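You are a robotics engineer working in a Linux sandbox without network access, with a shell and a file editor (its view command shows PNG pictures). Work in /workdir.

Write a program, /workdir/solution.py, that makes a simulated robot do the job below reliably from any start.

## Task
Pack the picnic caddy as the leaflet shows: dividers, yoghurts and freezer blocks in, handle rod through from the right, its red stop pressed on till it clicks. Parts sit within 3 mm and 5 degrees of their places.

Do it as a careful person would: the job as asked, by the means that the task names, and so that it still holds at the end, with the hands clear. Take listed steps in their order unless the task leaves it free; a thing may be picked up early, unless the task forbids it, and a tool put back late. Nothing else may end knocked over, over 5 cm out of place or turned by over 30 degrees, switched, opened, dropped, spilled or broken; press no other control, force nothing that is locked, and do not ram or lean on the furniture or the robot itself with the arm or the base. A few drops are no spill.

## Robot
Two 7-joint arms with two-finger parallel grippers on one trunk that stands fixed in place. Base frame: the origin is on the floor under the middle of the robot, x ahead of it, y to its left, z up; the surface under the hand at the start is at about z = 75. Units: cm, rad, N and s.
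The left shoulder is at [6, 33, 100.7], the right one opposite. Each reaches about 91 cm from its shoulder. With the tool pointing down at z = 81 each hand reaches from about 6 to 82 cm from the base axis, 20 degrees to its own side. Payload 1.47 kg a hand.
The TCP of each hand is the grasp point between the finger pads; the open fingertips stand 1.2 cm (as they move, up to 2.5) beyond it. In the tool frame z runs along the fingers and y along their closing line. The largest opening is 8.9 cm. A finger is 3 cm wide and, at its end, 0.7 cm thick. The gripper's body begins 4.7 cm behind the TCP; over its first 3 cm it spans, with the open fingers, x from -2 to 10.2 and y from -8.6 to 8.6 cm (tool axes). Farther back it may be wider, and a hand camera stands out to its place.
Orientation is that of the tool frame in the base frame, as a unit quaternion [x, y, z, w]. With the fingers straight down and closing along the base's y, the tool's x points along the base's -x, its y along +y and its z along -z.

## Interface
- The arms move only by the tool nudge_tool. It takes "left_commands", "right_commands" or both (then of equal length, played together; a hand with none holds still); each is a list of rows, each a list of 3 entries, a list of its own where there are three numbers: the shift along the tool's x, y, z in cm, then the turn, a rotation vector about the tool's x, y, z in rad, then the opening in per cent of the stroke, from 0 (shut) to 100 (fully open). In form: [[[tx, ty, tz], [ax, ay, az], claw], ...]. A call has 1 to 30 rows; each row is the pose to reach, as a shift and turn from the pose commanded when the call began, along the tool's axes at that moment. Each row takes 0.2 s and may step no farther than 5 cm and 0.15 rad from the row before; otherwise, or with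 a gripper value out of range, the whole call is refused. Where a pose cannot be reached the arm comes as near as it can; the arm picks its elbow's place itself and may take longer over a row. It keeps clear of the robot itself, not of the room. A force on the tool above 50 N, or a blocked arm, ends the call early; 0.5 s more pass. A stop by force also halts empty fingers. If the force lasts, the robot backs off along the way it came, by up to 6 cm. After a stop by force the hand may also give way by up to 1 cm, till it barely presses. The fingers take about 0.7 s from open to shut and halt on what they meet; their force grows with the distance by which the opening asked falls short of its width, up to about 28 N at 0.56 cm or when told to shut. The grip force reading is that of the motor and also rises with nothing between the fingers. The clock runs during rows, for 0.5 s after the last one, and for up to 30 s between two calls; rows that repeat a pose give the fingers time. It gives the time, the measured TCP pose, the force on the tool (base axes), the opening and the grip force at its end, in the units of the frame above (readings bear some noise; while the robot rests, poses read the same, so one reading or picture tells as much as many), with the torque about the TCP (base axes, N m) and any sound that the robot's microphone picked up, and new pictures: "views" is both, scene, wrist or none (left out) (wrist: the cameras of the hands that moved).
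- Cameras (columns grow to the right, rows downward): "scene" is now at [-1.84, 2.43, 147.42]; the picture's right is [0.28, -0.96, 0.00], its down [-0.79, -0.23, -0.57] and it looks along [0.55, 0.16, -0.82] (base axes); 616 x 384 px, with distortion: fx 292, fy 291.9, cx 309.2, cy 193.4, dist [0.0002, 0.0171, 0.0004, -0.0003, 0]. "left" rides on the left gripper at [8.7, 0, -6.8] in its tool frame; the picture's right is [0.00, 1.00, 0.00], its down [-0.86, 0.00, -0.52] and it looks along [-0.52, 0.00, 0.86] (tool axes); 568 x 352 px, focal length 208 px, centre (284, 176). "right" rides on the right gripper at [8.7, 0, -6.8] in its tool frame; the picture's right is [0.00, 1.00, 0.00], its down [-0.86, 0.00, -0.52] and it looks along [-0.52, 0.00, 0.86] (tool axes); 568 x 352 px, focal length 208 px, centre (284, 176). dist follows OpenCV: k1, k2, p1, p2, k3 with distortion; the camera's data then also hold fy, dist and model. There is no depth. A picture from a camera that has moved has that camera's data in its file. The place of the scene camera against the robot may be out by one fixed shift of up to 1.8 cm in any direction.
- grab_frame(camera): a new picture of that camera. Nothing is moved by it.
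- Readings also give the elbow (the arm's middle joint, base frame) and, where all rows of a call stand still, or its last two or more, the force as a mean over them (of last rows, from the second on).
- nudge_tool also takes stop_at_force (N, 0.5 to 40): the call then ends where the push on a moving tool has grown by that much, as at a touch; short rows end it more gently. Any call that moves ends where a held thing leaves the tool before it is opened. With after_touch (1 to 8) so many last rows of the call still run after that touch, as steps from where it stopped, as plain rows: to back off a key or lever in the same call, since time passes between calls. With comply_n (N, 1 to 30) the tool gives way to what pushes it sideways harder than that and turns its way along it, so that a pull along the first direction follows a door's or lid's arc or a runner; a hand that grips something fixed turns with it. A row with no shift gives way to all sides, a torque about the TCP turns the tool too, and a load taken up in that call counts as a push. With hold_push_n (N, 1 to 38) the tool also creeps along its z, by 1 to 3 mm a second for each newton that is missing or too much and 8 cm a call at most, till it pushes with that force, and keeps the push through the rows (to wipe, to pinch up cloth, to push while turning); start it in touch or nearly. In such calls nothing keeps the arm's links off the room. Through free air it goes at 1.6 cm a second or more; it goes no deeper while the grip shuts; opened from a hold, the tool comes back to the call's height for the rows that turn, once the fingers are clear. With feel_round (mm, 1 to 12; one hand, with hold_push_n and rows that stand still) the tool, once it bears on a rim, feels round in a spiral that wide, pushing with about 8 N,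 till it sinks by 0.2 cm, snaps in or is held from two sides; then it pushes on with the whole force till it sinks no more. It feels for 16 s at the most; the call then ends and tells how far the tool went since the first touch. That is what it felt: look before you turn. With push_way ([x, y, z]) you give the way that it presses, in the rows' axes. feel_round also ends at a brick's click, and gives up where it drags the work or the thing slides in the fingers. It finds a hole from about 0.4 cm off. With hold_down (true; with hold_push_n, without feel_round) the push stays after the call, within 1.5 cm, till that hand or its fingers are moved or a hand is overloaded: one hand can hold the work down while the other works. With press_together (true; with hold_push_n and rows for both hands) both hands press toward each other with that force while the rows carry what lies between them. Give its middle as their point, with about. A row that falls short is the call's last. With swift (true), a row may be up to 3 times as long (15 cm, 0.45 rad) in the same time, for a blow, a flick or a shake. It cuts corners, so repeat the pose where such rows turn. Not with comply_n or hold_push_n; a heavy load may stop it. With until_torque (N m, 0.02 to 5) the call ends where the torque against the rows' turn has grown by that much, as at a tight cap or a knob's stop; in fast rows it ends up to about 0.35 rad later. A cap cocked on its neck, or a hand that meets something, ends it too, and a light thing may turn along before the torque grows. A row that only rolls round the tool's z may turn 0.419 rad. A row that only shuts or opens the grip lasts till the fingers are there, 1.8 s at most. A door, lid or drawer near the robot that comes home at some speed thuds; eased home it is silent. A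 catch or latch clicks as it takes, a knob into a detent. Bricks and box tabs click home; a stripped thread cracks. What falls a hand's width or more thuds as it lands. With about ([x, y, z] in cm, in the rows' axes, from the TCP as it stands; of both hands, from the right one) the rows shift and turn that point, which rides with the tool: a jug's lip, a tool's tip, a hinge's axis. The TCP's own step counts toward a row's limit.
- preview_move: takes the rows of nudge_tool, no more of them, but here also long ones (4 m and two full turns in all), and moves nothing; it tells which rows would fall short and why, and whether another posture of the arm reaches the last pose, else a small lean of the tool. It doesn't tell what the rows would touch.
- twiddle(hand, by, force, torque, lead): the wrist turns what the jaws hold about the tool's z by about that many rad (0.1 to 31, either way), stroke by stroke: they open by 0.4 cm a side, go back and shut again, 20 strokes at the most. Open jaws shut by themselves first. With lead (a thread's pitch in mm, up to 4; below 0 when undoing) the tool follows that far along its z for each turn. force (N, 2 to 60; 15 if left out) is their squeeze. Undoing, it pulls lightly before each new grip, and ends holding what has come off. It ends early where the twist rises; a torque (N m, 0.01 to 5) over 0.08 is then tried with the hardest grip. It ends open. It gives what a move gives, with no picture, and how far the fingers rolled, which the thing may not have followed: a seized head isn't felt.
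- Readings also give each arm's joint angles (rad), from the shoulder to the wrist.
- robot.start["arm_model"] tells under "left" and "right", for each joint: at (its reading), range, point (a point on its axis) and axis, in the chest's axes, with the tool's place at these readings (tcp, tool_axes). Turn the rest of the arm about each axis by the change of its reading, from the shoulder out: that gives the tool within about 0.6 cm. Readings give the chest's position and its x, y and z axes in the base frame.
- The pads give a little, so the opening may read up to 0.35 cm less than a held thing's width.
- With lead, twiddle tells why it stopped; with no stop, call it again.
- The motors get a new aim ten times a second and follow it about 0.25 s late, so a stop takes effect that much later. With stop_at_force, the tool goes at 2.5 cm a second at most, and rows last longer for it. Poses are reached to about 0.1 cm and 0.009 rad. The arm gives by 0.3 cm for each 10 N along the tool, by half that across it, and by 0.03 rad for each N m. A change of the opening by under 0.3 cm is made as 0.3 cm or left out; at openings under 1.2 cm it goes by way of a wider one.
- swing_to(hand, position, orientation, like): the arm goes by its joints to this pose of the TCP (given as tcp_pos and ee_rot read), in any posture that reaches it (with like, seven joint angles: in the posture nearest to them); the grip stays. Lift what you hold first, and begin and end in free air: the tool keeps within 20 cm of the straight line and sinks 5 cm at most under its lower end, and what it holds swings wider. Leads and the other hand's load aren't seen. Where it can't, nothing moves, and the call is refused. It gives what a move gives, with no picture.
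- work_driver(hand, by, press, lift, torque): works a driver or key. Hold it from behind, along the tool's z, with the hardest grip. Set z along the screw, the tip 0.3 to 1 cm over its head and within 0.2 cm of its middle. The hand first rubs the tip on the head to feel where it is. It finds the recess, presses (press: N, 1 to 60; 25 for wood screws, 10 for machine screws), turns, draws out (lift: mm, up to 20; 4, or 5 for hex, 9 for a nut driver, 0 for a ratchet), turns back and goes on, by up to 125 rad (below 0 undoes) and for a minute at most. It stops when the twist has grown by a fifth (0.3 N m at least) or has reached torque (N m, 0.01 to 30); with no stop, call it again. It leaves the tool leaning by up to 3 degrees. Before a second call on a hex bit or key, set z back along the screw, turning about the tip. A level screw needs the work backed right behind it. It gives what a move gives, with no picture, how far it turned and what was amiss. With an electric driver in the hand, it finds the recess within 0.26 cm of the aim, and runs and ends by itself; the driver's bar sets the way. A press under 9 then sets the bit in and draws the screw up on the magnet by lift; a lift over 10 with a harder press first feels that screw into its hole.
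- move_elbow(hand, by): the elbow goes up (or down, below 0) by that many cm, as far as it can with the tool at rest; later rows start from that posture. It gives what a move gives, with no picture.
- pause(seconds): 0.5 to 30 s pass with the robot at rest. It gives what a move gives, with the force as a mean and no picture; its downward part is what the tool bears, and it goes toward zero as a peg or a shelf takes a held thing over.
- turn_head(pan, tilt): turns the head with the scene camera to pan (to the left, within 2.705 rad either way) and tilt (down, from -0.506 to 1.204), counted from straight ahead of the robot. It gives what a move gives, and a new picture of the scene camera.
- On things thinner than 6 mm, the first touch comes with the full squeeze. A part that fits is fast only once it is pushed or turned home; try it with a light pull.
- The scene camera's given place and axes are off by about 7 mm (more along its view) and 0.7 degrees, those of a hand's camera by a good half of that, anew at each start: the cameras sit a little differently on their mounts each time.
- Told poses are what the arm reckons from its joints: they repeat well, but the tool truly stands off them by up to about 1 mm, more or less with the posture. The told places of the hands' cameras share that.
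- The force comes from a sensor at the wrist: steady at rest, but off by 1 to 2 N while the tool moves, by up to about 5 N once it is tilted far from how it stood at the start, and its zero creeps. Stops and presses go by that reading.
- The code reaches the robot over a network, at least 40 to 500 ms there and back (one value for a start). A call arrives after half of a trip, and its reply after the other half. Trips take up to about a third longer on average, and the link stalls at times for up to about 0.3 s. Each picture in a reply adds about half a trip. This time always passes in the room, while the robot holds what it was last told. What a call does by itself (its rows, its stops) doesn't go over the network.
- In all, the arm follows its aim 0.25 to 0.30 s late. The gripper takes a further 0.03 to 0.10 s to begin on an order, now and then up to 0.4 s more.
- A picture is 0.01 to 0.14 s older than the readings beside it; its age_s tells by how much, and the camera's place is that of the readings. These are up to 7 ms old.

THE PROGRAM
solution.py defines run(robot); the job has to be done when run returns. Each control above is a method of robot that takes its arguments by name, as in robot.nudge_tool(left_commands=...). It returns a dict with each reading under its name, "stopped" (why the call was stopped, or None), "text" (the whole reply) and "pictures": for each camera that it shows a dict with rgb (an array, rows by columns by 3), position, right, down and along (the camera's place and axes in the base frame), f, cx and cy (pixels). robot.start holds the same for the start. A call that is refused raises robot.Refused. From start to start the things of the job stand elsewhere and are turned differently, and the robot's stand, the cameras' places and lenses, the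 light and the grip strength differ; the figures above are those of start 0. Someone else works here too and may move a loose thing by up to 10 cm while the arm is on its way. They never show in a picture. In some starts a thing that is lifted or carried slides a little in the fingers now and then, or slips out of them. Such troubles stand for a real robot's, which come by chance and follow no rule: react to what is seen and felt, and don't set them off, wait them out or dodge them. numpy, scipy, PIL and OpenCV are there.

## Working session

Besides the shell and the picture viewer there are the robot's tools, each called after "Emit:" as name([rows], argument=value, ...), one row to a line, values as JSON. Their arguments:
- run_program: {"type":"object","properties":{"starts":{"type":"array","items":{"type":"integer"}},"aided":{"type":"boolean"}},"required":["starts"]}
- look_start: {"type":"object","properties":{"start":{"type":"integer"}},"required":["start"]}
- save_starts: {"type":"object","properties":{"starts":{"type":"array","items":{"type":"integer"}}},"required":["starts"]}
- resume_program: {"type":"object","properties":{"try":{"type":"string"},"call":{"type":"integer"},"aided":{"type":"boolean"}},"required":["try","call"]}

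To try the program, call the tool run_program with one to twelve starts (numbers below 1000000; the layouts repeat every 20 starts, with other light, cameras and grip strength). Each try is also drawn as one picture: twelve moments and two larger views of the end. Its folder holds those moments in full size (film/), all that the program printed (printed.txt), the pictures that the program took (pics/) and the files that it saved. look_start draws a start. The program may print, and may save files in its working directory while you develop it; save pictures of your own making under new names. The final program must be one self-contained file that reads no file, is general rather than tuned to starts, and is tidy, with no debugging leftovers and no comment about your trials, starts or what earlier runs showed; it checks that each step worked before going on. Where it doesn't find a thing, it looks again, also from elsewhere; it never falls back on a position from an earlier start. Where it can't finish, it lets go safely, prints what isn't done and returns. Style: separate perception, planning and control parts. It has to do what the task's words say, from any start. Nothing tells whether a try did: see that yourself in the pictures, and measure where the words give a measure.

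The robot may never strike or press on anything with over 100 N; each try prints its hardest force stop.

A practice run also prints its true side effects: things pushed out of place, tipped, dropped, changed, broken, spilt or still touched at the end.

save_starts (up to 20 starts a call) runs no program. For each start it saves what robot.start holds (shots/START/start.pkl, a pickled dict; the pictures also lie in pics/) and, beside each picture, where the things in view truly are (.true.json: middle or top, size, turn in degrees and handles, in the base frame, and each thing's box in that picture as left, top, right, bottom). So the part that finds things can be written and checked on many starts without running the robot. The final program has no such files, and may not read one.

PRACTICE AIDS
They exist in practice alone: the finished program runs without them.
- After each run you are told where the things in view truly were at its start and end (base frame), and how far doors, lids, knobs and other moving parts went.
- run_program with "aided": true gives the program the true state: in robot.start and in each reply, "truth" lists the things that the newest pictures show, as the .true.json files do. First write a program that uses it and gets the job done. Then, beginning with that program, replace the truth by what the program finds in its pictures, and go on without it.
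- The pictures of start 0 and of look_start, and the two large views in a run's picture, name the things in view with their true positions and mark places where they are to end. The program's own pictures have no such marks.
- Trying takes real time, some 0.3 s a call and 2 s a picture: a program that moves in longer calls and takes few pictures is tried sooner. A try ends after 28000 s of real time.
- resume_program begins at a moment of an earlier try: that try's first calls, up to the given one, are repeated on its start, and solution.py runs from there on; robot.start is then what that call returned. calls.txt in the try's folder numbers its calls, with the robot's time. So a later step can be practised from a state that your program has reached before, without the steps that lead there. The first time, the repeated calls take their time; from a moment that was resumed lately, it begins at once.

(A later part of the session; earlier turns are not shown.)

```bash
cd /workdir; cat src/h_job.py
```

```text
# ======================================================================================
# The job
# ======================================================================================

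ATTEMPTS = 8
LEVEL, ACROSS_THE_ROD = [0, 1], [1, 2]
GOOD_FIT, FAIR_FIT = 0.65, 0.85


def succeeds(name, action):
    """Carry out an action; if anything goes wrong, say what."""
    try:
        action()
    except Exception as trouble:
        print(f'{name}: {trouble}')
        return False
    return True


class Job:
    """The leaflet's steps. Each can be taken up again from whatever state the table is in."""

    def __init__(self, robot):
        self.table = Table()
        self.pilot = Pilot(robot, self.table)
        self.vain_looks, self.disturbed = 0, False

    def steps(self):
        """Each step's name, its action, and whether it can be made up for when the packing is checked."""
        return ([('find the kit', self.survey, False), ('turn the label to the front', self.square_caddy, False)]
                + [(f'put in the {kind}', partial(self.put_divider, kind, place), False) for kind, place in DIVIDERS]
                + [(f'put in the {kind}', partial(self.put_item, kind, place), True) for kind, place in ITEMS]
                + [('put in all yoghurts and freezer blocks', self.inspect, False),
                   ('thread the rod', self.put_rod, False), ('press the stop on', self.put_stop, False),
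                   ('check the result', self.check, False)])

    def do(self):
        """Take the steps in order; gives the names of those that aren't done."""
        steps = self.steps()
        while steps and (self.attempt(*steps[0][:2]) or steps[0][2]):
            steps.pop(0)
        self.finish()
        return ([name for name, _, _ in steps]
                or [f'seat the {kind}' for kind, place in PLACES if not self.table.seated(kind, place, 1)])

    def attempt(self, name, step):
        for _ in range(ATTEMPTS):
            if succeeds(name, step):
                return True
            succeeds('recover', self.recover)
        return False

    def survey(self):
        pilot, table = self.pilot, self.table
        views = pilot.look('scene', *HANDS)
        if self.vain_looks % 3 == 0:
            for view in views:
                balance_white(view)
        for pan in (0.6, -0.6, 0.1) if self.vain_looks else ():
            views += pilot.glance(pan)
        self.vain_looks += 1
        table.sketch(views)
        views = []
        for hand, tray, shares in (('right', 1, (0.0, 0.3)), ('left', 0, (0.15, 0.65))):
            spot = table.trays[tray].pose[:3, 3]
            spots = [spot + share * (table.caddy.pose[:3, 3] - spot) for share in shares]
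            views += pilot.circle(hand, *spots, self.vain_looks - 1)
            pilot.park(hand)
        table.calibrate(views, *pilot.look('scene'))
        self.vain_looks = 0

    def recover(self):
        """After trouble: see what the hands still hold, raise them, and find whatever has moved."""
        pilot, table = self.pilot, self.table
        self.disturbed = True
        if not table.known:
            return
        for hand in HANDS:
            part = table.held_by(hand)
            if part is table.caddy:
                self.drop_off(hand)
            elif part and not pilot.holds(hand):
                table.forget(part, pilot.tools)
                pilot.grip(hand, release_opening(part.kind, inverse(part.pose)))
        for hand in HANDS:
            part = table.held_by(hand)
            pilot.raise_elbow(hand)
            if not self.threaded(part):
                pilot.rise(hand)
                if part and part.doubts:
                    self.put_back(hand)
                    table.forget(part, None)
        table.review(pilot.look('scene', *HANDS))
        if not any(map(table.held_by, HANDS)):
            self.search()

    def threaded(self, part):
        """Whether a part is the rod, and sticks in the right gable."""
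        if not part or part.kind != 'rod':
            return False
        hole = apply(inverse(self.pilot.located(part)), (GABLE_INSIDE + 0.3, 0, HOLE_HEIGHT))
        return np.hypot(*hole[:2]) < 0.8 and ROD_TIP - 0.3 < hole[2] < ROD_END

    def search(self):
        """Look for missing parts: first where they were last seen, then all over the table."""
        pilot, table = self.pilot, self.table
        spots = table.clues + [body.pose[:3, 3] for body in (table.caddy, *table.trays) if self.vain_looks < 3]
        table.clues = []
        for spot in spots:
            if table.missing():
                hand = nearer_hand(spot)
                views = pilot.circle(hand, spot, spot, self.vain_looks)
                table.review(views)
                table.add_packed(views)
                table.add_missing(views, fallen=True)
        table.clues = table.clues if table.missing() else []
        self.vain_looks = self.vain_looks + 1 if table.missing() else 0

    def square_caddy(self):
        pilot, table, caddy = self.pilot, self.table, self.table.caddy
        if stands_square(table):
            return
        goal = square_place(table)
        cost, way, poses = plan_turn(table, goal, 2.8)
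        if cost > 2 * TOO_HARD:
            raise Trouble('no hand can turn the caddy')
        self.put_back(way.hand)
        pilot.park(OTHER[way.hand])
        pilot.pick(way, 2.8)
        pilot.travel(way.hand, thinned([pilot.tools[way.hand]] + [frame @ way.grip for frame in poses], 2.0))
        pilot.set_down(caddy, goal)
        table.rest(caddy, goal)
        pilot.grip(way.hand, way.opening)
        pilot.rise(way.hand)
        views = pilot.look(way.hand, 'scene')
        table.track(views, caddy)
        table.read_label(views)
        if not stands_square(table):
            raise Trouble('the caddy does not face the front')

    def spare(self, kind):
        if not self.table.spare(kind):
            self.search()
        if not self.table.spare(kind):
            raise Trouble(f'no {kind} was found')
        return self.table.spare(kind)

    def in_hand(self, kind):
        """The part of a kind that is held already, if any; anything else, or in doubt, is put back."""
        for hand in HANDS:
            part = self.table.held_by(hand)
            if part and (part.kind != kind or part.doubts):
                self.put_back(hand)
        return next(filter(holder, self.table.of_kind(kind)), None)

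    def take(self, cost, way, what, lift=2.5):
        if cost > 2 * TOO_HARD:
            raise Trouble(f'there is no way to take the {what}')
        if 'divider' not in what and what != 'stop':
            self.pilot.park(OTHER[way.hand])
        self.pilot.pick(way, lift)
        return way.part

    def fetch(self, kind, place):
        """Get a part by its top into a hand that reaches its place; gives the part, and its pose in that place."""
        table, part = self.table, self.in_hand(kind)
        if not part:
            cost, way = plan_fetch(table, self.spare(kind), place)
            if cost > TOO_HARD and 'divider' not in kind and way and stands(way.part.at()):
                self.set_aside(self.take(*plan_lift(table, [way.part], any_grips(kind)), kind))
                cost, way = plan_fetch(table, [way.part], place)
            elif cost > TOO_HARD and way:
                self.make_room(way.part)
            part = self.take(cost, way, kind)
        if part.pose[2, 2] > -0.7:
            self.hand_over(part, place)
        return part, plan_delivery(table, part.carrier, part, place, inverse(part.pose))[1]

    def make_room(self, part):
        """Set aside a neighbour that keeps the fingers from a part, which may then settle differently."""
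        cost, way = plan_clearing(self.table, part)
        if cost < TOO_HARD:
            part.doubts += 1
            self.set_aside(self.take(cost, way, way.part.kind))
            raise Trouble(f'the {way.part.kind} was in the way and has been set aside')

    def hand_over(self, part, place):
        """Pass a part that is held by its side to the other hand, which takes it by its top."""
        pilot, giver = self.pilot, part.carrier
        cost, frame, grip = plan_handover(self.table, part, place)
        if cost > TOO_HARD:
            self.set_aside(part)
            self.table.forget(part, None)
            raise Trouble(f'the {part.kind} has to be taken anew')
        pilot.park(OTHER[giver])
        pilot.fly(giver, pilot.above(giver, frame @ inverse(part.pose)))
        pilot.take_over(part, OTHER[giver], grip, 3.5)
        pilot.park(giver)

    def set_aside(self, part):
        cost, frame = plan_setting_aside(self.table, part)
        self.pilot.put_down(part, frame if cost < 2 * TOO_HARD else part.origin)

    def put_divider(self, kind, place):
        pilot, table = self.pilot, self.table
        if table.seated(kind, place, 1):
            return
        if not table.packed():
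            self.square_caddy()
        part, place = self.fetch(kind, place)
        hand, hover = part.carrier, shift(z=WALL_TOP - FLOOR_TOP + 0.35) @ place
        pilot.fly(hand, pilot.above(hand, pilot.holding(part, place @ turn(Z, 18 * (kind == 'long divider')))))
        x = place[0, 3] + 2.0 * SIDES[hand] * (kind == 'long divider')
        pilot.watch(OTHER[hand], (x + 19 * SIDES[hand], -19, 25), (x, 0, 6))
        table.track(pilot.look(*HANDS), table.caddy, part)
        # The long divider only just fits between the gables: it goes down askew and is turned square below.
        near = shift(z=0.9) @ hover @ turn(Z, 18 * (kind == 'long divider'))
        if pilot.feel(hand, pilot.holding(part, near), 6, 0.5):
            raise Trouble('it met something over the caddy')
        if kind == 'long divider':
            pilot.align(part, near, LEVEL, 0.15, 1)
            pilot.feel(hand, pilot.holding(part, hover), 6, 0.5)
        if not any(self.slide_in(part, hover @ change, place) for change in probing(kind)[:15]):
            part.doubts += 1
            raise Trouble('it does not go into its grooves')
        part.pose = inverse(pilot.tools[hand]) @ table.caddy.pose @ place
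        pilot.let_go(part)
        table.track(pilot.look(*HANDS), table.caddy, part)

    def slide_in(self, part, aim, place):
        """Lower a divider from a pose over its grooves; if it meets something, raise it again and tell so."""
        pilot, hand = self.pilot, part.carrier
        pilot.align(part, aim, LEVEL, 0.05, 3)
        top, floor = pilot.tools[hand], pilot.holding(part, place)[2, 3]
        bottom = moved(top, (floor - 0.4 - top[2, 3]) * Z)
        if not pilot.feel(hand, moved(top, -0.95 * Z), 3, 0.08):
            pilot.feel(hand, bottom, 5, 0.17)
        if 0.3 < pilot.tools[hand][2, 3] - floor < 2.0:
            pilot.feel(hand, bottom, 12, 0.12)
        if pilot.tools[hand][2, 3] - floor < 0.3:
            return True
        pilot.go(hand, top, 0.5)
        return False

    def put_item(self, kind, place):
        pilot, table = self.pilot, self.table
        if not table.seated(kind, place, 4):
            part, place = self.fetch(kind, place)
            hand, before = part.carrier, part.pose
            pilot.fly(hand, pilot.above(hand, pilot.holding(part, place)))
            if table.confirm(pilot.look(hand), table.caddy, part) or slide(part, before) > 0.3:
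                pilot.watch(OTHER[hand], place[:3, 3] + (19 * SIDES[hand], -19, 22), place[:3, 3] + 11 * Z)
                table.track(pilot.look(*HANDS), table.caddy, part)
            # Unless it has clearly slid, it was seen better before it was gripped.
            if slide(part, before) < 0.35:
                part.pose = before
            else:
                pilot.go(hand, pilot.above(hand, pilot.holding(part, place)))
            self.stand_in(part, place)
        while self.correct(kind, place):
            pass
        if not table.seated(kind, place, 4):
            raise Trouble('it does not stand in its compartment')

    def correct(self, kind, place):
        """Lift an item that is a little off its place and set it down again, a few times at most; tells if so."""
        table, part = self.table, self.table.seated(kind, place, 4)
        if not part or part.corrections > 2 or table.seated(kind, place, GOOD_FIT):
            return False
        part.corrections += 1
        place = min((place @ turn(Z, yaw) for yaw in spins(kind)), key=lambda option: gap(option, part.pose)[1])
        cost, way = plan_pick(table, [part], [table.caddy.pose @ place])
        if cost < TOO_HARD:
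            self.stand_in(self.take(cost, way, kind, 0.6), place)
        return cost < TOO_HARD

    def stand_in(self, part, place):
        pilot, hand = self.pilot, part.carrier
        pilot.set_down(part, self.table.caddy.pose @ place)
        pilot.let_go(part)
        self.table.track(pilot.look(hand), self.table.caddy, part)

    def look_over(self, hand, limit):
        """Look at the caddy from all sides; tells whether every item sits within a limit of misfit."""
        table, middle = self.table, self.table.caddy.pose[:3, 3]
        table.review(self.pilot.circle(hand, middle, middle), from_above=True)
        self.disturbed = False
        return all(table.seated(kind, place, limit) for kind, place in ITEMS)

    def check(self, limit=1):
        hand = nearer_hand(self.table.caddy.pose[:3, 3])
        self.pilot.park(OTHER[hand])
        return self.look_over(hand, limit)

    def inspect(self):
        """Put right whatever item is off its place; once the rod is in, the fingers have no room for that."""
        for limit in (GOOD_FIT, GOOD_FIT, FAIR_FIT):
            if self.check(limit):
                return
            for kind, place in ITEMS:
                self.put_item(kind, place)

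    def put_rod(self):
        """The right hand starts the rod; the left takes it on between the gables and brings it home."""
        pilot, table, caddy = self.pilot, self.table, self.table.caddy
        if table.seated('rod', ROD_HOME, 1.3):
            return
        rod = self.in_hand('rod') or (table.of_kind('rod') or self.spare('rod'))[0]
        if self.threaded(rod) and not holder(rod):
            choices = {'left': rod_grips('left', (ROD_TIP + 4.5, -6.5)), 'right': rod_grips('right', (5.5, 8, 10.3))}
            self.take(*plan_lift(table, [rod], choices), 'rod', 0)
        if not self.threaded(rod):
            self.fetch_rod(rod)
            if self.disturbed and not self.look_over('left', FAIR_FIT):
                self.put_back('right')
                self.inspect()
                rod = self.spare('rod')[0]
                self.fetch_rod(rod)
            pilot.watch('left', (11, -18, 28), (15, 0, 13))
            self.thread(rod, CADDY_HALF_LENGTH, CADDY_HALF_LENGTH - 3)
        if rod.carrier == 'right':
            pilot.align(rod, rod_place(self.tip(rod)), ACROSS_THE_ROD, 0.15, 1)
            onward = rod_place(CADDY_HALF_LENGTH + 2.7 + ROD_TIP - inverse(rod.pose)[2, 3])
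            grip = rod_grip('left', ROD_TIP + 4.5)
            pilot.fly('left', pilot.above('left', caddy.pose @ shift(-4, 0, 4) @ onward @ grip))
            pilot.feel('right', pilot.holding(rod, onward), 9, 0.5)
            pilot.take_over(rod, 'left', grip)
        pilot.watch('right', (12, -21, 24), (-5, 0, 12))
        self.thread(rod, -GABLE_INSIDE, ROD_HOME[0, 3] + ROD_TIP - 0.5)
        pilot.let_go(rod, WIDTHS['rod'] + 1.5)
        table.track(pilot.look(*HANDS), caddy, rod)
        if not table.seated('rod', ROD_HOME, 1.3):
            raise Trouble('it is not all the way in')

    def fetch_rod(self, rod):
        """Bring the rod before the right gable in the right hand, by way of the left one if need be.

        From then on, the place to put it back to is the empty right tray.
        """
        pilot, table = self.pilot, self.table
        if not holder(rod):
            choices = {'right': rod_grips('right', (5.5, 7.5, 10, 4)), 'left': rod_grips('left', (-4.5, -6.5, -9, -3))}
            choices['left'] = [(cost + 0.3, grip) for cost, grip in choices['left']]
            self.take(*plan_lift(table, [rod], choices), 'rod')
        if rod.carrier == 'left':
            meeting = pose(meeting_point(table), table.caddy.pose @ turn(Y, 90))
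            pilot.fly('left', pilot.above('left', meeting @ inverse(rod.pose)))
            pilot.take_over(rod, 'right', rod_grip('right', ROD_NECK - 1.8))
        rod.origin = table.trays[1].pose @ shift(z=TRAY_FLOOR + 1.0) @ turn(Y, 90)
        pilot.fly('right', pilot.holding(rod, rod_place(CADDY_HALF_LENGTH + 3)))

    def tip(self, rod):
        return apply(self.pilot.located(rod), ROD_TIP * Z)[0]

    def thread(self, rod, face, end):
        """Bring the rod's tip through the hole in a gable's face, toward an end; both are given by their x."""
        pilot, hand = self.pilot, rod.carrier
        for _ in range(4):
            pilot.align(rod, rod_place(face + 0.6), ACROSS_THE_ROD, 0.1, 4)
            pilot.feel(hand, pilot.holding(rod, rod_place(end)), 5, 0.17)
            if self.tip(rod) < end + 0.9:
                return
            pilot.go(hand, pilot.holding(rod, rod_place(face + 0.6)), 0.5)
        raise Trouble('its tip does not go through the hole')

    def put_stop(self):
        """The left hand sets the stop on the rod's tip and presses it on; the right backs the rod."""
        pilot, table = self.pilot, self.table
        stop = table.seated('stop', STOP_HOME, 4) or self.fetch_stop()
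        if holder(stop):
            pilot.fly('left', pilot.holding(stop, stop_place(4)))
            pilot.watch('right', (-3, -20, 23), (-14, 0, 13))
            pilot.align(stop, stop_place(2.5), ACROSS_THE_ROD, 0.1, 3)
        self.bear_on('right', table.of_kind('rod')[0].pose[0, 3] + ROD_END)
        if holder(stop):
            self.start_stop(stop)
        self.bear_on('left', stop.shape.high[2] - stop.pose[0, 3])
        self.press()

    def fetch_stop(self):
        stop = self.in_hand('stop')
        if not stop:
            stop = self.take(*plan_lift(self.table, self.spare('stop'), {'left': stop_grips()}), 'stop')
            stop.pose = spun(stop.pose, -Z)
        return stop

    def start_stop(self, stop):
        """Slide the stop over the rod's tip, up to its catch, and leave it there."""
        pilot = self.pilot
        for _ in range(4):
            pilot.align(stop, stop_place(1.6), ACROSS_THE_ROD, 0.06, 3)
            met = pilot.feel('left', pilot.holding(stop, stop_place(-1.2)), 6, 0.12)
            if met and pilot.located(stop)[0, 3] > STOP_HOME[0, 3] - 0.45:
                pilot.let_go(stop, WIDTHS['stop'] + 1.5, -4 * self.table.caddy.pose[:3, 0] + 2 * Z)
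                stop.pose = STOP_HOME
                return
            pilot.go('left', pilot.holding(stop, stop_place(1.6)), 0.5)
        raise Trouble('it does not go onto the rod')

    def bear_on(self, hand, distance):
        """Set the side of the shut fingers against the end of the handle that is this far from the middle."""
        pilot, side = self.pilot, -SIDES[hand]
        spot = side * (distance + PAD_HALF_WIDTH), 0, HOLE_HEIGHT + 1.0
        touch = self.table.caddy.pose @ pointing(spot, 90 + 90 * side)
        pilot.grip(hand, 0)
        pilot.fly(hand, touch @ shift(1.5))
        if not pilot.feel(hand, touch @ shift(-0.8), 2.5, 0.1):
            raise Trouble(f'the {hand} hand does not meet the end of the handle')

    def press(self):
        """Press stop and rod together between the hands till the stop clicks."""
        pilot, way = self.pilot, 0.0
        pilot.clicked = False
        while not pilot.clicked and way < 3.5 and max(np.linalg.norm(pilot.force(hand)) for hand in HANDS) < 41:
            if pilot.advance_both(0.15):
                way = 0.0
                break
            way += 0.15
        pilot.advance_both(-way - 1.2)
        if not pilot.clicked:
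            raise Trouble('it did not click')

    def finish(self):
        """Put down whatever is still held, and take the hands away."""
        for action, hand in product((self.put_back, self.drop_off, self.withdraw), HANDS):
            succeeds('clear up', partial(action, hand))

    def put_back(self, hand):
        pilot, part = self.pilot, self.table.held_by(hand)
        if part and pilot.holds(hand) and not self.threaded(part):
            pilot.put_down(part, part.origin)

    def drop_off(self, hand):
        """Lower what could not be put back till something bears it, and let go."""
        pilot, part = self.pilot, self.table.held_by(hand)
        if part:
            if pilot.holds(hand):
                pilot.feel(hand, moved(pilot.tools[hand], (TABLE_TOP - pilot.tools[hand][2, 3]) * Z), 4, 0.3)
            pilot.let_go(part)

    def withdraw(self, hand):
        if self.table.caddy and not self.table.held_by(hand):
            self.pilot.park(hand)


def run(robot):
    undone = Job(robot).do()
    print('Not done: ' + '; '.join(undone) if undone else 'The caddy is packed.')
```

```bash
cd /workdir; cat src/e_ways.py; cat dev/k24.py; ls runs/046_start2001 | tail -30; ls runs/046_start2005 | tail -30
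```

```text
# ======================================================================================
# Planning: grips
# ======================================================================================

Way = namedtuple('Way', 'hand part grip opening')
TOO_HARD = 10.0
LEAST_OPENING = 1.25
SLANTS = (-12, 12, -24, 24)


def spins(kind):
    """The turns about its upright that leave a part the same."""
    return range(0, 360, 180 if 'divider' in kind else 90 if kind == 'freezer block' else 10)


def all_round(kind, options):
    return [(cost, turn(Z, yaw) @ grip) for cost, grip in options for yaw in spins(kind)]


def top_grips(kind, pitches):
    """Tool poses in the frame of a divider, yoghurt or block that take it by its top, as it goes in.

    Each has a cost, which is higher where it is shallow, off the middle or slanted.
    """
    if 'divider' in kind:
        heights = (0, -0.7), (0.6, 0.5)
        offsets = [(0, 0), (1, -2.2), (1, 2.2)] if 'short' in kind else [(0, -2.84), (0, 2.84)]
    elif kind == 'freezer block':
        heights, offsets = ((0, 1.0), (0.6, 2.0), (0.9, 2.7)), [(0, 0)]
    else:
        heights, offsets = ((0, 1.8), (0.4, 2.6), (0.9, 3.5)), [(0, 0), (0.2, -0.6), (0.2, 0.6)]
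    back = shift(z=1 - fingertip(WIDTHS[kind]))
    grips = [(shallow + aside + abs(pitch) / 30, pointing((offset, 0, height + 1), 0, pitch) @ back)
             for pitch, (shallow, height), (aside, offset) in product(pitches, heights, offsets)]
    if kind == 'freezer block' and 0 in pitches:
        grips.append((3.0, pointing((0, 0, CAP_FOOT + 0.2 + fingertip(CAP_WIDTH)), 0)))
    return grips


def side_grips(kind):
    """Grips, with their costs, on a divider, yoghurt or block that leave its top free for the other hand."""
    if 'divider' in kind:
        stations = list(zip((0, 0.4, 0.6, 0.7), (3.9, 2.0, 1.0, 0) if 'short' in kind else (2.84, 8.5, 6.0, 0)))
        depths = (0, 1.2), (0.4, 0.6), (1.6, 0.15)
        tilts = [(tilt, DIVIDER_HEIGHT / 2 * np.sin(np.radians(abs(tilt)))) for tilt in range(-36, 37, 12)]
        frames = [(shallow + aside + abs(tilt) / 25, shift(side * x) @ turn(X, 90 + tilt) @ shift(z=-depth - dip))
                  for (aside, x), side, (tilt, dip), (shallow, depth) in product(stations, (-1, 1), tilts, depths)]
        frames += [(1, shift(side * (SHAPES[kind].high[0] - inset), 0, 1.2) @ turn(Y, side * 50) @ shift(z=-0.8))
                   for side, inset in product((-1, 1), (0.6, 1.5))]
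    else:
        frames = [(shallow + abs(z + 0.8) / 3 + abs(pitch - 90) / 100, shift(z=z) @ turn(Y, pitch) @ shift(z=-depth))
                  for z, pitch, (shallow, depth) in product((-0.8, -2.2, 1.0), (90, 115, 140), ((0, 1.5), (0.5, 0.7)))]
    frames = [(cost + 1, frame @ TOOL_DOWN @ turn(Z, roll)) for cost, frame in frames for roll in (0, 180)]
    return [(cost, frame @ shift(z=-fingertip(width(kind, frame)))) for cost, frame in frames]


def rod_grip(hand, along, depth=1.2, pitch=0):
    fingertips = turn(Y, -90) @ pointing((along, 0, 0), 180 * (hand == 'right'), pitch)
    return fingertips @ shift(z=depth - fingertip(WIDTHS['rod']))


def rod_grips(hand, stations):
    """Grips on the rod at stations along it, the first of them the best; the wrist may lean to its own side."""
    return [(0.3 * index + cost, rod_grip(hand, along, depth, pitch)) for index, along in enumerate(stations)
            for cost, depth, pitch in ((0, 1.2, 0), (0.8, 0.55, 0), (0.5, 0.8, 16))]


def stop_grips():
    """Grips that leave the stop's open end free: slanted for one that stands, square for one that lies."""
    square = pointing((fingertip(WIDTHS['stop']) - 0.85, 0, 0.9), 0, -90)
    return all_round('stop', [(0, pointing((0.74, 0, 2.4), 0, -45)), (1, square)])


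def any_grips(kind):
    """For each hand, the grips that will do to lift a part."""
    if kind == 'rod':
        return {hand: rod_grips(hand, (0.5, -3, 4)) for hand in HANDS}
    grips = stop_grips() if kind == 'stop' else all_round(kind, top_grips(kind, (0, -24, 24)) + side_grips(kind))
    return dict.fromkeys(HANDS, grips)


def width(kind, grip):
    """How wide a part is between the pads; a divider may be taken across its edges, and a block by its cap."""
    if 'divider' in kind and abs(grip[2, 1]) > 0.5:
        return np.abs(grip[1:3, 1]) @ (DIVIDER_THICKNESS, DIVIDER_HEIGHT)
    by_the_cap = kind == 'freezer block' and apply(grip, fingertip(CAP_WIDTH) * Z)[2] > CAP_FOOT
    return CAP_WIDTH if by_the_cap else WIDTHS[kind]


def release_opening(kind, grip):
    return max(LEAST_OPENING, width(kind, grip) + 0.45)


def overreach(way, tools, out):
    """How far the fingers of a grip lie beyond the part's near side, seen from a direction."""
    pads = apply(way.grip, np.vstack(gripper_corners(way.opening)[:2]))
    points = way.part.shape.skeleton
    points = points[np.abs(apply(inverse(way.grip), points)[:, 0]) < 4]
    out = out @ way.part.at(tools)[:3, :3]
    return float((points @ out).max() - (pads @ out).min())


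def effort(hand, tool, rise):
    """The cost of reaching a pose and the one that far above it; the other arm's side costs extra."""
    most = max(strain(hand, tool), strain(hand, moved(tool, rise * Z)))
    return most + TOO_HARD * (most > 1) + max(0.0, -SIDES[hand] * tool[1, 3] - 10) / 40


def tightness(room):
    return 2 * max(0.0, 0.6 - room) + 4 * (room < 0) + 6 * (room < -0.3) + 2 * TOO_HARD * (room < -0.6)


def approach(table, part, grip):
    """The cost of the room round a grip, and the opening to come down with.

    Nothing else may get between the fingers, and a grip that has failed costs more.
    """
    tool, shut, options = part.at() @ grip, width(part.kind, grip), []
    for cost, margin in ((0, 1.7), (0.3, 1.0), (0.6, 0.6)):
        opening = max(LEAST_OPENING, shut + margin)
        options.append((cost + tightness(room_for(tool, opening, table.obstacles(part))), opening))
        if options[-1][0] < cost + 0.3:
            break
    cost, opening = min(options)
    others = [other for other in table.obstacles(part) if other in table.parts and other.carrier is None]
    trapped = others and clearance(gripper_shape(round(shut, 1)), tool, others) < -0.1
    tried = sum(gap(tool, failed)[0] < 1.2 and np.abs((tool * failed)[:3, :3].sum(0)).min() > 0.97
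                for failed in table.failed_grips)
    return cost + 2 * TOO_HARD * bool(trapped) + 1.5 * tried, opening


def delivery_effort(table, hand, end):
    """The cost of reaching a pose at the caddy; it is best seen with the camera over the caddy's middle."""
    outward = (end - table.caddy.pose)[:3, 3] * [1, 1, 0]
    by_a_gable = abs(outward @ table.caddy.pose[:3, 0]) > 7
    return effort(hand, end, 17 if by_a_gable else 12) + 0.1 * (1 + unit(outward) @ end[:3, 0])


def plan_pick(table, parts, targets, pitches=(0,)):
    """The cost of the best way to take one of the parts to one of the target poses, and that way."""
    kind, options = parts[0].kind, []
    for hand in HANDS:
        for cost, grip in all_round(kind, top_grips(kind, pitches)):
            picks = sorted((effort(hand, part.at() @ grip, 10), index) for index, part in enumerate(parts))
            options += [(cost + delivery_effort(table, hand, target @ grip), picks, hand, grip, target)
                        for target in targets]
    least, best = np.inf, None
    for cost, picks, hand, grip, target in sorted(options, key=lambda option: option[0] + option[1][0][0]):
        if cost + picks[0][0] >= least:
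            break
        cost += tightness(room_for(target @ grip, release_opening(kind, grip), table.obstacles(*parts)))
        for pick, index in picks:
            if cost + pick < least:
                more, opening = approach(table, parts[index], grip)
                if cost + pick + more < least:
                    least, best = cost + pick + more, Way(hand, parts[index], grip, opening)
    if least > 1.6 and pitches == (0,):
        return min((least, best), plan_pick(table, parts, targets, SLANTS), key=lambda option: option[0])
    return least, best


def cheapest(options, surcharge):
    """The least total of some (cost, option) pairs, and that option; a surcharge is worked out only as needed."""
    least, best = np.inf, None
    for cost, option in sorted(options, key=lambda pair: pair[0])[:400]:
        if cost >= least:
            break
        total = cost + surcharge(option)
        if total < least:
            least, best = total, option
    return least, best


def plan_lift(table, parts, choices):
    """The cost of the best way to take up one of the parts however it lies, and that way.

    choices maps each hand to the grips that it may use.
    """
    options = []
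    for part, hand in product(parts, choices):
        for cost, grip in choices[hand]:
            tool = part.at() @ grip
            if tool[2, 2] < -0.6:
                slant = abs(tool[2, 0]) * (part.kind != 'stop') + 3 * abs(tool[2, 1])
                options.append((cost + slant + effort(hand, tool, 12), (hand, part, grip)))
    cost, best = cheapest(options, lambda option: approach(table, *option[1:])[0])
    return cost, best and Way(*best, approach(table, *best[1:])[1])


def plan_fetch(table, parts, place):
    """The cost of the best way to take up one of the parts for a place in the caddy, and that way.

    Parts that have strayed into the caddy go first, and fallen ones last, when there is more room round them.
    """
    def rank(part):
        return part.carrier is None, part.at()[2, 2] < 0.97, floor_under(part.at(), table.trays)

    kind, plans = parts[0].kind, []
    for level in sorted(set(map(rank, parts))):
        group = [part for part in parts if rank(part) == level]
        if not level[1]:
            targets = [table.caddy.pose @ place @ turn(Z, yaw) for yaw in ((0, 180) if 'divider' in kind else (0,))]
            plans.append(plan_pick(table, group, targets))
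        if level[1] or 'divider' in kind and plans[-1][0] > 5:
            plans.append(plan_lift(table, group, any_grips(kind)))
        if plans[-1][0] < 5:
            break
    return min(plans, key=lambda plan: plan[0])


def plan_clearing(table, part):
    """The cost of the best way to lift one of a part's close neighbours, the nearest first, and that way."""
    plans = [(np.inf, None)]
    for other in table.parts:
        room = np.inf if other is part or other.carrier else clearance(part.shape, part.at(), [other], 2.5)
        if room < 2.5:
            cost, way = plan_lift(table, [other], any_grips(other.kind))
            plans.append((cost + 2 * room, way))
    return min(plans, key=lambda plan: plan[0])


def plan_delivery(table, hand, part, place, grip):
    """The cost of putting a part in its place with a grip, and that place, turned to suit the hand.

    A yoghurt or block is turned only if need be.
    """
    opening, obstacles = release_opening(part.kind, grip), table.obstacles(part)
    places = [(0.7 * (yaw > 0 and 'divider' not in part.kind), place @ turn(Z, yaw)) for yaw in spins(part.kind)]
    options = [(cost + delivery_effort(table, hand, table.caddy.pose @ place @ grip), place) for cost, place in places]
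    return cheapest(options, lambda place: tightness(room_for(table.caddy.pose @ place @ grip, opening, obstacles)))


def meeting_point(table):
    """Where the hands pass things to each other: over the caddy, or nearer the robot's middle."""
    y = table.caddy.pose[1, 3]
    return apply(table.caddy.pose, (2 + y - np.clip(y, -15, 15), -4, 20))


def plan_handover(table, part, place):
    """For a part that is held by its side: the cost, the pose to hold it out in, and the other hand's grip on its top.

    The hands lean apart equally, each to its own side.
    """
    giver, taker, held = part.carrier, OTHER[part.carrier], inverse(part.pose)
    giving, taking = round(width(part.kind, held) + 1.9, 1), round(WIDTHS[part.kind] + 1.9, 1)

    def meeting(grip):
        up, side = unit(-grip[:3, 2] - held[:3, 2]), SIDES[giver] * unit(grip[:3, 2] - held[:3, 2])
        attitude = pose(matrix=np.array([np.cross(side, up), side, up]))
        frames = {swing: shift(*meeting_point(table)) @ turn(Z, swing) @ attitude for swing in (0, -25, 25, -50, 50)}
        return min(((abs(swing) / 100 + effort(giver, frame @ held, 4) + effort(taker, frame @ grip, 4), frame)
                    for swing, frame in frames.items()), key=lambda option: option[0])

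    def surcharge(grip):
        room = min(separation(gripper_shape(taking), gripper_shape(giving), part.pose @ grip @ shift(z=-back), 1.5)
                   for back in (0, 2, 4))
        cost, frame = meeting(grip)
        arms = gap_between(limbs(giver, frame @ held, giving), limbs(taker, frame @ grip @ shift(z=-6.5), taking))
        return cost + tightness(room - 0.4) + tightness(arms - 1)

    options = [(cost + plan_delivery(table, taker, part, place, grip)[0], grip)
               for cost, grip in top_grips(part.kind, (0, *SLANTS))]
    cost, grip = cheapest(all_round(part.kind, options), surcharge)
    return cost, meeting(grip)[1], grip


def plan_setting_aside(table, part):
    """The cost and the pose of the best free spot for a held part, as it stood or lay, that both hands reach.

    A spot on the right tray, or far from the table's edge, is better.
    """
    hand, held, span = part.carrier, inverse(part.pose), table.half_gap - 4
    spots = [(0.3 - y / 8, table.frame @ shift(x, y)) for y in (-8, -5, -2, 2) for x in np.linspace(-span, span, 7)]
    spots += [(0, table.trays[1].pose @ shift(x, y, TRAY_FLOOR)) for x in (-11.4, -7.6, -3.8) for y in (-4.6, 0, 4.6)]
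    attitude = at_rest(part.shape, turn(Z, -yaw_of(part.origin)) @ pose(matrix=part.origin))
    options = []
    for (cost, spot), yaw in product(spots, range(0, 360, 90)):
        frame = spot @ turn(Z, yaw) @ attitude
        onward = pointing(frame[:3, 3] + 4 * Z, bearing(OTHER[hand], frame[:3, 3]) + 180)
        cost += 0.5 * (yaw > 0) + effort(hand, frame @ held, 10) + effort(OTHER[hand], onward, 10) * stands(part.origin)
        options.append((cost, frame))
    obstacles = table.obstacles()
    others = obstacles[2:] if part.kind in dict(ITEMS) and stands(part.origin) else obstacles
    return cheapest(options, lambda frame: tightness(clearance(part.shape, frame, others, 3.0) - 2.0)
                    + tightness(room_for(frame @ held, release_opening(part.kind, held), obstacles) + 0.5))


def probing(kind):
    """Slight changes of a divider's aim, the least first: along it, and across it at either end."""
    def size(offset):
        along, a, b = offset
        return 1.2 * abs(along) + max(abs(a), abs(b)) + abs(a - b) / 2

    offsets = sorted(product((0, -0.07, 0.07), repeat=3), key=size)
    return [flat(along, (a + b) / 2, 0, np.degrees((b - a) / (2 * SHAPES[kind].high[0]))) for along, a, b in offsets]


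def square_place(table):
    """Where the caddy is best worked on: label to the robot, clear of the trays, and near where it is."""
    here = (inverse(table.frame) @ table.caddy.pose)[:2, 3]
    slack = max(0.0, table.half_gap - CADDY_HALF_LENGTH - 2.5)
    way = np.array([np.clip(here[0], -slack, slack), here[1] - 3.5 * (here[1] > 7)]) - here
    return table.frame @ shift(*(here + way * min(1, 4.3 / max(np.linalg.norm(way), 1e-6))))


def stands_square(table):
    here = inverse(table.frame) @ table.caddy.pose
    return abs(yaw_of(here)) < 6 and here[1, 3] < 11.5 and abs(here[0, 3]) < table.half_gap - CADDY_HALF_LENGTH


def plan_turn(table, goal, lift):
    """The best way to carry the caddy by a wall to a pose, and its poses on the way."""
    caddy, obstacles = table.caddy, table.obstacles(table.caddy, *table.trays)
    here, there = (inverse(table.frame) @ frame for frame in (caddy.pose, goal))
    least = wrap(yaw_of(there) - yaw_of(here))
    options = []
    for sweep in (least, least - np.sign(least) * 360):
        pivot = np.array([0, min(there[1, 3], 6.0)]) if abs(sweep) > 25 else there[:2, 3]
        stations = np.vstack([np.linspace([*here[:2, 3], 0], [*pivot, 0], 5),
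                              np.linspace([*pivot, 0], [*pivot, sweep], 2 + int(abs(sweep) / 5)),
                              np.linspace([*pivot, sweep], [*there[:2, 3], sweep], 5)])
        poses = [table.frame @ flat(x, y, lift, yaw_of(here) + yaw) for x, y, yaw in stations]
        cost = abs(sweep) / 360 + tightness(min(clearance(caddy.shape, frame, obstacles) for frame in poses[::2]))
        for hand in HANDS:
            for wall in (FRONT, BACK):
                for yaw in (0, 180):
                    grip = pointing((0, wall * (CADDY_HALF_WIDTH - WIDTHS['caddy'] / 2), WALL_TOP - 0.3), yaw)
                    reach = max(effort(hand, frame @ grip, 12) for frame in poses[::2])
                    options.append((cost + reach + 3 * bool(table.held_by(hand)), Way(hand, caddy, grip, 3.0), poses))
    return min(options, key=lambda option: option[0])
exec(open('/workdir/dev/lib1.py').read())
for f in ('046_start2001/v0147', '046_start2005/v0140'):
    d = pickle.load(open(f'/workdir/runs/{f}.pkl', 'rb')); T = load_table(d); p = T.spare('short divider')[0]
    t0 = time.time(); c, w = plan_clearing(T, p); print(f, d['cam'], c, w.part.kind, w.hand, w.grip[:3, 3], time.time() - t0, 'caddy', (inverse(T.frame) @ T.caddy.pose)[:2, 3], T.half_gap)
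    q = w.part; q.origin = q.pose; q.pose, q.carrier = inverse(w.grip), w.hand
    c, fr = plan_setting_aside(T, q); print('  aside', round(c, 2), (inverse(T.frame) @ fr)[:3, 3], yaw_of(inverse(T.frame) @ fr))
v0146.pkl
v0147.pkl
v0152.pkl
v0157.pkl
v0158.pkl
v0159.pkl
v0162.pkl
v0164.pkl
v0166.pkl
v0168.pkl
v0173.pkl
v0179.pkl
v0180.pkl
v0181.pkl
v0184.pkl
v0186.pkl
v0188.pkl
v0190.pkl
v0191.pkl
v0192.pkl
v0193.pkl
v0194.pkl
v0195.pkl
v0196.pkl
v0197.pkl
v0198.pkl
v0199.pkl
v0200.pkl
v0201.pkl
v0202.pkl
v0187.pkl
v0188.pkl
v0190.pkl
v0192.pkl
v0194.pkl
v0196.pkl
v0201.pkl
v0205.pkl
v0206.pkl
v0207.pkl
v0209.pkl
v0211.pkl
v0213.pkl
v0215.pkl
v0221.pkl
v0225.pkl
v0226.pkl
v0227.pkl
v0229.pkl
v0231.pkl
v0233.pkl
v0235.pkl
v0240.pkl
v0244.pkl
v0245.pkl
v0246.pkl
v0248.pkl
v0250.pkl
v0252.pkl
v0254.pkl
```

```bash
cd /workdir; cat dev/hooks.py; cat dev/drop.py; cat dev/cfg.py; cat dev/lib1.py
```

```text
# ---- development hooks ----
import pickle, time, traceback, json, sys
np.set_printoptions(precision=2, suppress=True, linewidth=200)
KINDS = {'picnic caddy': 'caddy', 'short divider': 'short divider', 'long divider': 'long divider', 'freezer block': 'freezer block',
         'grape yoghurt': 'grape yoghurt', 'orange yoghurt': 'orange yoghurt', 'handle rod': 'rod', 'red end stop': 'stop'}
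_print = print
def note(*a):
    with open('notes.txt', 'a') as f: _print(SPY.n, round(SPY.clock), *a, file=f)
def print(*a):
    note('PRINT', *a)
    if sys.exc_info()[0] and sys.exc_info()[0] is not Trouble: note(traceback.format_exc()); _print('EXC', sys.exc_info()[0].__name__)
    if a not in SAID: _print(f'[{SPY.n}]', *[str(x)[:130] for x in a])
    SAID.add(a)
SAID = set()
class Spy:
    def __init__(s, robot): s.r = robot; s.start = robot.start; s.Refused = robot.Refused; s.n = 0; s.truth = robot.start.get('truth'); s.clock = 0
    def __getattr__(s, name):
        def call(**kw):
            s.n += 1
            r = getattr(s.r, name)(**kw)
            if r.get('truth'): s.truth = r['truth']
            s.clock = r.get('clock', s.clock)
            if 'left_elbow' in r:
                with open('log.txt', 'a') as f: _print(s.n, name, r['clock'], {k: v for k, v in kw.items() if 'commands' not in k}, *[(h[0].upper(), len(kw.get(h + '_commands', [])), r[h + '_tcp_pos'], r[h + '_elbow'], r[h + '_joint angles'][:3], r[h + '_joint angles'][6], r[h + '_opening'], r[h + '_wrist_force']) for h in HANDS if h + '_commands' in kw or kw.get('hand') == h], 'STOP' if r['stopped'] else '', file=f)
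            for ln in r.get('text', '').splitlines():
                if not ln.startswith(('clock', 'left_', 'right_', 'chest', 'head', 'left joints', 'right joints')) and 'as much as was asked' not in ln and name not in ('grab_frame', 'move_elbow'): note('   !', name, ln[:300], '| heard:', r.get('heard'))
            return r
        return call
SPY = None
_view = Pilot.view
def view(self, camera, pictures):
    v = _view(self, camera, pictures); v.n = SPY.n; v.truth = SPY.truth
    d = dict(cam=camera, rgb=cv2.imencode('.png', v.rgb)[1], told=v.told, focal=v.focal, centre=v.centre, tools=v.tools, openings=self.openings, elbows=self.elbows, truth=SPY.truth, error=v.mount.error, gains=v.mount.gains,
             bodies=[(b.kind, b.at(v.tools), holder(b), b.carrier is self.table.caddy) for b in self.table.bodies], clock=SPY.clock)
    pickle.dump(d, open('v%04d.pkl' % v.n, 'wb'))
    return v
Pilot.view = view
_fit = fit
def fit(views, free, *a, **k):
    tr = _fit(views, free, *a, **k)
    for v in views: v.traces = [(t.place()[1], t.linearise()[0], t.strength) for t in tr if t.view is v]
    return tr
def overlay(views):
    for v in views:
        s = 2
        im = cv2.resize(v.rgb[..., ::-1], None, fx=s, fy=s, interpolation=cv2.INTER_CUBIC).copy()
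        for t in getattr(v, 'traces', []):
            for p, e, st in zip(*t):
                c = (0, 0, 0) if st < .15 else (0, 255, 0) if abs(e) < .5 else (0, 255, 255) if abs(e) < 1 else (0, 0, 255)
                cv2.circle(im, tuple(np.round(((p + .5) * s - .5) * 8).astype(int)), 6, c, -1, cv2.LINE_AA, 3)
        cv2.imwrite('o%04d.jpg' % v.n, im if v.name == 'scene' else im[::-1, ::-1], [1, 85])
def true_error(b, views):
    T = [t for v in views for t in v.truth or [] if any(n in t['name'] and k == b.kind for n, k in KINDS.items())]
    if not T: return ''
    p = b.at(views[-1].tools)[:3, 3] + 7.85 * Z * (b.kind == 'caddy')
    t = min(T, key=lambda t: np.linalg.norm(p - t['centre']))
    return f"err{(p - t['centre']).round(2)} tilt {t['tilt']}"
_confirm = Table.confirm
def confirm(self, views, *bodies):
    before = [b.pose for b in bodies]
    out = _confirm(self, views, *bodies)
    for v in views:
        tr = [t for t in (Trace(v, b, [o for o in self.bodies if o is not b]) for b in bodies) if len(t.points) > 3]
        for t in tr: t.measure(1.5)
        v.traces = [(t.place()[1], t.linearise()[0], t.strength) for t in tr]
    overlay(views)
    note('  see', '+'.join(v.name[0] for v in views), *[f"| {b.kind}{'@' + b.carrier[0] if b.carrier in HANDS else ''} s{b.support:.2f}{'' if b.shown else '?'} d{gap(p, b.pose)[0]:.2f}/{gap(p, b.pose)[1]:.1f} {true_error(b, views)}" for p, b in zip(before, bodies)])
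    return out
Table.confirm = confirm
def wrap_method(cls, name, after=None, before=None):
    f = getattr(cls, name)
    def g(self, *a, **k):
        if before: before(self, *a, **k)
        r = f(self, *a, **k)
        if after: after(self, r, *a, **k)
        return r
    setattr(cls, name, g)
wrap_method(Job, 'attempt', before=lambda s, name, step: note('STEP', name))
wrap_method(Pilot, 'unwind', before=lambda s, h: note('UNWIND', h, s.state[h + '_joint angles']), after=lambda s, r, h: note('  unwound', s.state[h + '_joint angles']))
wrap_method(Job, 'recover', before=lambda s: note('RECOVER'))
wrap_method(Table, 'calibrate', after=lambda s, r, views, scene: (overlay(views + [scene]), note('calibrated', s.missing(), 'caddy', s.caddy.pose[:2, 3], round(yaw_of(s.caddy.pose)), *[f'| {b.kind[:6]} {true_error(b, [scene])}' for b in s.bodies[2:]])))
wrap_method(Table, 'forget', before=lambda s, p, tools: note('FORGET', p.kind, p.at(tools)[:3, 3]))
wrap_method(Table, 'rest', after=lambda s, r, p, f: note('  rest', p.kind, 'in caddy' if p.carrier else '', p.pose[:3, 3], p.pose[:3, 2], round(p.support, 2)) if s.caddy.support and SPY.n > 40 else 0)
wrap_method(Pilot, 'close_on', after=lambda s, r, w, o: note('  grip', w.hand, w.part.kind, 'asked', round(s.asked[w.hand], 2), 'got', s.openings[w.hand], s.state[w.hand + '_grip_force']))
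wrap_method(Pilot, 'feel', after=lambda s, r, hand, goal, force, step=0: note('  feel', hand, force, r, 'short', (s.tools[hand] - goal)[:3, 3], s.force(hand)))
wrap_method(Pilot, 'advance_both', after=lambda s, r, way: note('  both', round(way, 2), s.force('left'), s.force('right'), s.tools['left'][:3, 3], s.tools['right'][:3, 3], s.clicked))
_set_down = Pilot.set_down
def set_down(s, part, frame):
    held, hand = part.pose, part.carrier
    _set_down(s, part, frame)
    foot = part.shape.low * Z; tool = s.tools[hand]; R = tool[:3, :3].T
    note('  foot', part.kind[:2], hand[0], *(R @ (apply(tool @ held, foot) - apply(frame, foot))).round(3)[:2], 'tcp', *(R @ (tool - frame @ inverse(held))[:3, 3]).round(3)[:2])
Pilot.set_down = set_down
def noted(fn):
    def g(table, parts, *a):
        t0 = time.time(); c, w = fn(table, parts, *a)
        note('  plan', parts[0].kind, round(c, 2), *([w.hand, w.part.at()[:3, 3], 'tool z', (w.part.at() @ w.grip)[:3, 2], 'grip', w.grip[:3, 3], 'yaw', round(lean_and_yaw(w.part.at() @ w.grip)[1]), 'open', round(w.opening, 2)] if w else []), f'{time.time() - t0:.1f}s')
        return c, w
    return g
plan_fetch, plan_lift = noted(plan_fetch), noted(plan_lift)
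_plan_handover = plan_handover
def plan_handover(*a):
    t0 = time.time(); r = _plan_handover(*a); note('  handover', round(r[0], 2), r[1][:3, 2], r[2][:3, 3], r[2][:3, 2], f'{time.time() - t0:.1f}s'); return r
_plan_turn = plan_turn
def plan_turn(table, goal, lift):
    r = _plan_turn(table, goal, lift); note('  turn', round(r[0], 2), r[1].hand, r[1].grip[:3, 3], 'to', goal[:2, 3]); return r
_run = run
def run(robot):
    global SPY
    SPY = Spy(robot)
    try: _run(SPY)
    except Exception: note(traceback.format_exc()); _print('CRASH', traceback.format_exc()[-200:])
    _print('calls', SPY.n, 'clock', round(SPY.clock))

# ---- development: emulated slips ----
DROP = dict(kinds=None, p=0.6, most=4, skip=())
RNG = np.random.default_rng()
_pick = Pilot.pick
DROPS = []
def pick(self, way, lift=2.5):
    _pick(self, way, lift)
    hand, part = way.hand, way.part
    fresh = not any(k == part.kind and n == len([p for p in self.table.of_kind(k) if p.carrier is self.table.caddy]) for k, n in DROPS)
    if lift < 2 or not fresh or len(DROPS) >= DROP['most'] or not any(k in part.kind for k in DROP['kinds']) or RNG.random() > DROP['p']: return
    DROPS.append((part.kind, len([p for p in self.table.of_kind(part.kind) if p.carrier is self.table.caddy])))
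    t = self.tools[hand]; h = RNG.uniform(*DROP.get('h', (0.5, 5))); a = RNG.uniform(0, 6.28); tilt = RNG.uniform(*DROP.get('tilt', (0, 22)))
    goal = pose(t[:3, 3] + h * Z + RNG.uniform(0, DROP.get('side', 0)) * unit((self.table.caddy.pose - t)[:3, 3] * [1, 1, 0]), turn((np.cos(a), np.sin(a), 0), tilt) @ t)
    note('DROP', part.kind, round(h, 1), round(tilt))
    self.go(hand, moved(t, h * Z)); self.go(hand, goal); asked = self.asked[hand]
    self.grip(hand, self.openings[hand] + 1.6); self.go(hand, moved(goal, 5 * Z)); self.grip(hand, asked)
    self.check_hold(hand)
Pilot.pick = pick
_steps = Job.steps
Job.steps = lambda s: [st for st in _steps(s) if not any(k in st[0] for k in DROP['skip'])]
DROP.update(kinds=('divider',), p=1.0, most=4, skip=('yoghurt','block','rod','stop','check'), tilt=(0,10), h=(4,10), side=2.0)
import glob, json, pickle, sys, time
exec(''.join(open(f).read() for f in sorted(glob.glob('/workdir/src/*.py'))))
np.set_printoptions(precision=2, suppress=True, linewidth=200)
KINDS = {'picnic caddy': 'caddy', 'short divider': 'short divider', 'long divider': 'long divider', 'freezer block': 'freezer block',
         'grape yoghurt': 'grape yoghurt', 'orange yoghurt': 'orange yoghurt', 'handle rod': 'rod', 'red end stop': 'stop'}
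def true_bodies(s):
    T = json.load(open(f'/workdir/shots/{s % 20}/pics/000_scene.true.json'))['things']
    L = [t for t in T if 'long div' in t['name']][0]; I = [t for t in T if 'sealed' in t['name'] or 'freezer' in t['name']]
    B = [Body('tray', flat(*L['centre'][:2], 75, L['yaw']) @ shift(y=-8)), Body('tray', flat(*np.mean([t['centre'][:2] for t in I], 0), 75, I[0]['yaw']))]
    for t in T:
        k = [v for n, v in KINDS.items() if n in t['name']]
        if k:
            c = list(t['centre'])
            if k[0] == 'caddy': c[2] = 75
            B.append(Body(k[0], flat(*c, t['yaw']) if k[0] != 'rod' else flat(*c, L['yaw']) @ turn(Y, 90)))
    return B
def new_mounts():
    m = {hand: Mount(spreads(0.4, 0.4, 0.5, 0.6, 0.6, 0.6)) for hand in HANDS}
    m['scene'] = Mount(spreads(1.2, 1.2, 1.2, 0.8, 0.8, 0.8)); return m
def start_views(s, mounts):
    st = pickle.load(open(f'/workdir/shots/{s}/start.pkl', 'rb'))
    class R: start = st
    a = Arms(R)
    return [View(c, st['pictures'][c], mounts[c], a.tools, a.openings, a.elbows) for c in ('scene', 'left', 'right')], a
def load_view(f, mounts, with_error=False):
    d = pickle.load(open(f, 'rb'))
    t = d['told']
    pic = dict(rgb=cv2.imdecode(d['rgb'], 1), position=t[:3, 3], right=t[:3, 0], down=t[:3, 1], along=t[:3, 2], f=d['focal'][0], fy=d['focal'][1], cx=d['centre'][0] + .5, cy=d['centre'][1] + .5)
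    if with_error: mounts[d['cam']].error = d['error']
    v = View(d['cam'], pic, mounts[d['cam']], d['tools'], d['openings'], d.get('elbows') or {h: posture(h, d['tools'][h])[1] for h in HANDS}); v.d = d
    return v
def labels(view, bodies, step=2):
    """ray cast: index of body per sampled pixel, and the hit point in the body's frame"""
    px = np.stack(np.meshgrid(np.arange(0, view.size[0], step), np.arange(0, view.size[1], step)), -1)
    rays = view.rays(px.reshape(-1, 2)); eye = view.camera[:3, 3]
    best = np.full(len(rays), 1e9); lab = np.full(len(rays), -1); hit = np.zeros((len(rays), 3))
    for i, (sol, fr) in enumerate([(b.shape, b.at(view.tools)) for b in bodies] + view.arms):
        back = inverse(fr); e = apply(back, eye); r = rays @ back[:3, :3].T
        idx = np.nonzero(sol.may_block(e, e + 200 * r))[0]
        if not len(idx): continue
        rate = (r[idx].astype('f4') @ sol.normals).reshape(len(idx), *sol.planes.shape[:2]); rate[rate == 0] = 1e-9
        cr = -(sol.planes[..., :3] @ e + sol.planes[..., 3]) / rate
        en = np.where(rate < 0, cr, 0).max(2); lv = np.where(rate > 0, cr, 1e9).min(2)
        t = np.where(lv > en, en, 1e9).min(1); w = t < best[idx]
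        best[idx[w]] = t[w]; lab[idx[w]] = i if i < len(bodies) else -2; hit[idx[w]] = e + r[idx[w]] * t[w, None]
    return lab.reshape(px.shape[:2]), hit.reshape(*px.shape[:2], 3), px
def draw(view, bodies, s=2):
    im = cv2.resize(view.rgb[..., ::-1], None, fx=s, fy=s, interpolation=cv2.INTER_CUBIC).copy()
    for b in bodies:
        t = Trace(view, b, [o for o in bodies if o is not b])
        if len(t.points):
            for p in t.place()[1]: cv2.circle(im, tuple(np.round(((p + .5) * s - .5) * 8).astype(int)), 6, (0, 255, 0), -1, cv2.LINE_AA, 3)
    return im if view.name == 'scene' else im[::-1, ::-1]
def load_table(d, mounts=None):
    T = Table()
    if mounts: T.mounts = mounts
    B = [Body(b[0], inverse(d['tools'][b[2]]) @ b[1], b[2]) if b[2] else Body(b[0], b[1]) for b in d['bodies']]
    T.trays, T.caddy, T.parts = B[:2], B[2], B[3:]
    for p in T.parts:
        if not p.carrier and not T.caddy.carrier: T.rest(p, p.pose)
    return T
def true_err(b, v):
    T = [t for t in v.d['truth'] or [] if any(n in t['name'] and k == b.kind for n, k in KINDS.items())]
    if not T: return np.full(3, np.nan)
    p = b.at(v.tools)[:3, 3] + 7.85 * Z * (b.kind == 'caddy')
    return p - min(T, key=lambda t: np.linalg.norm(p - t['centre']))['centre']
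```

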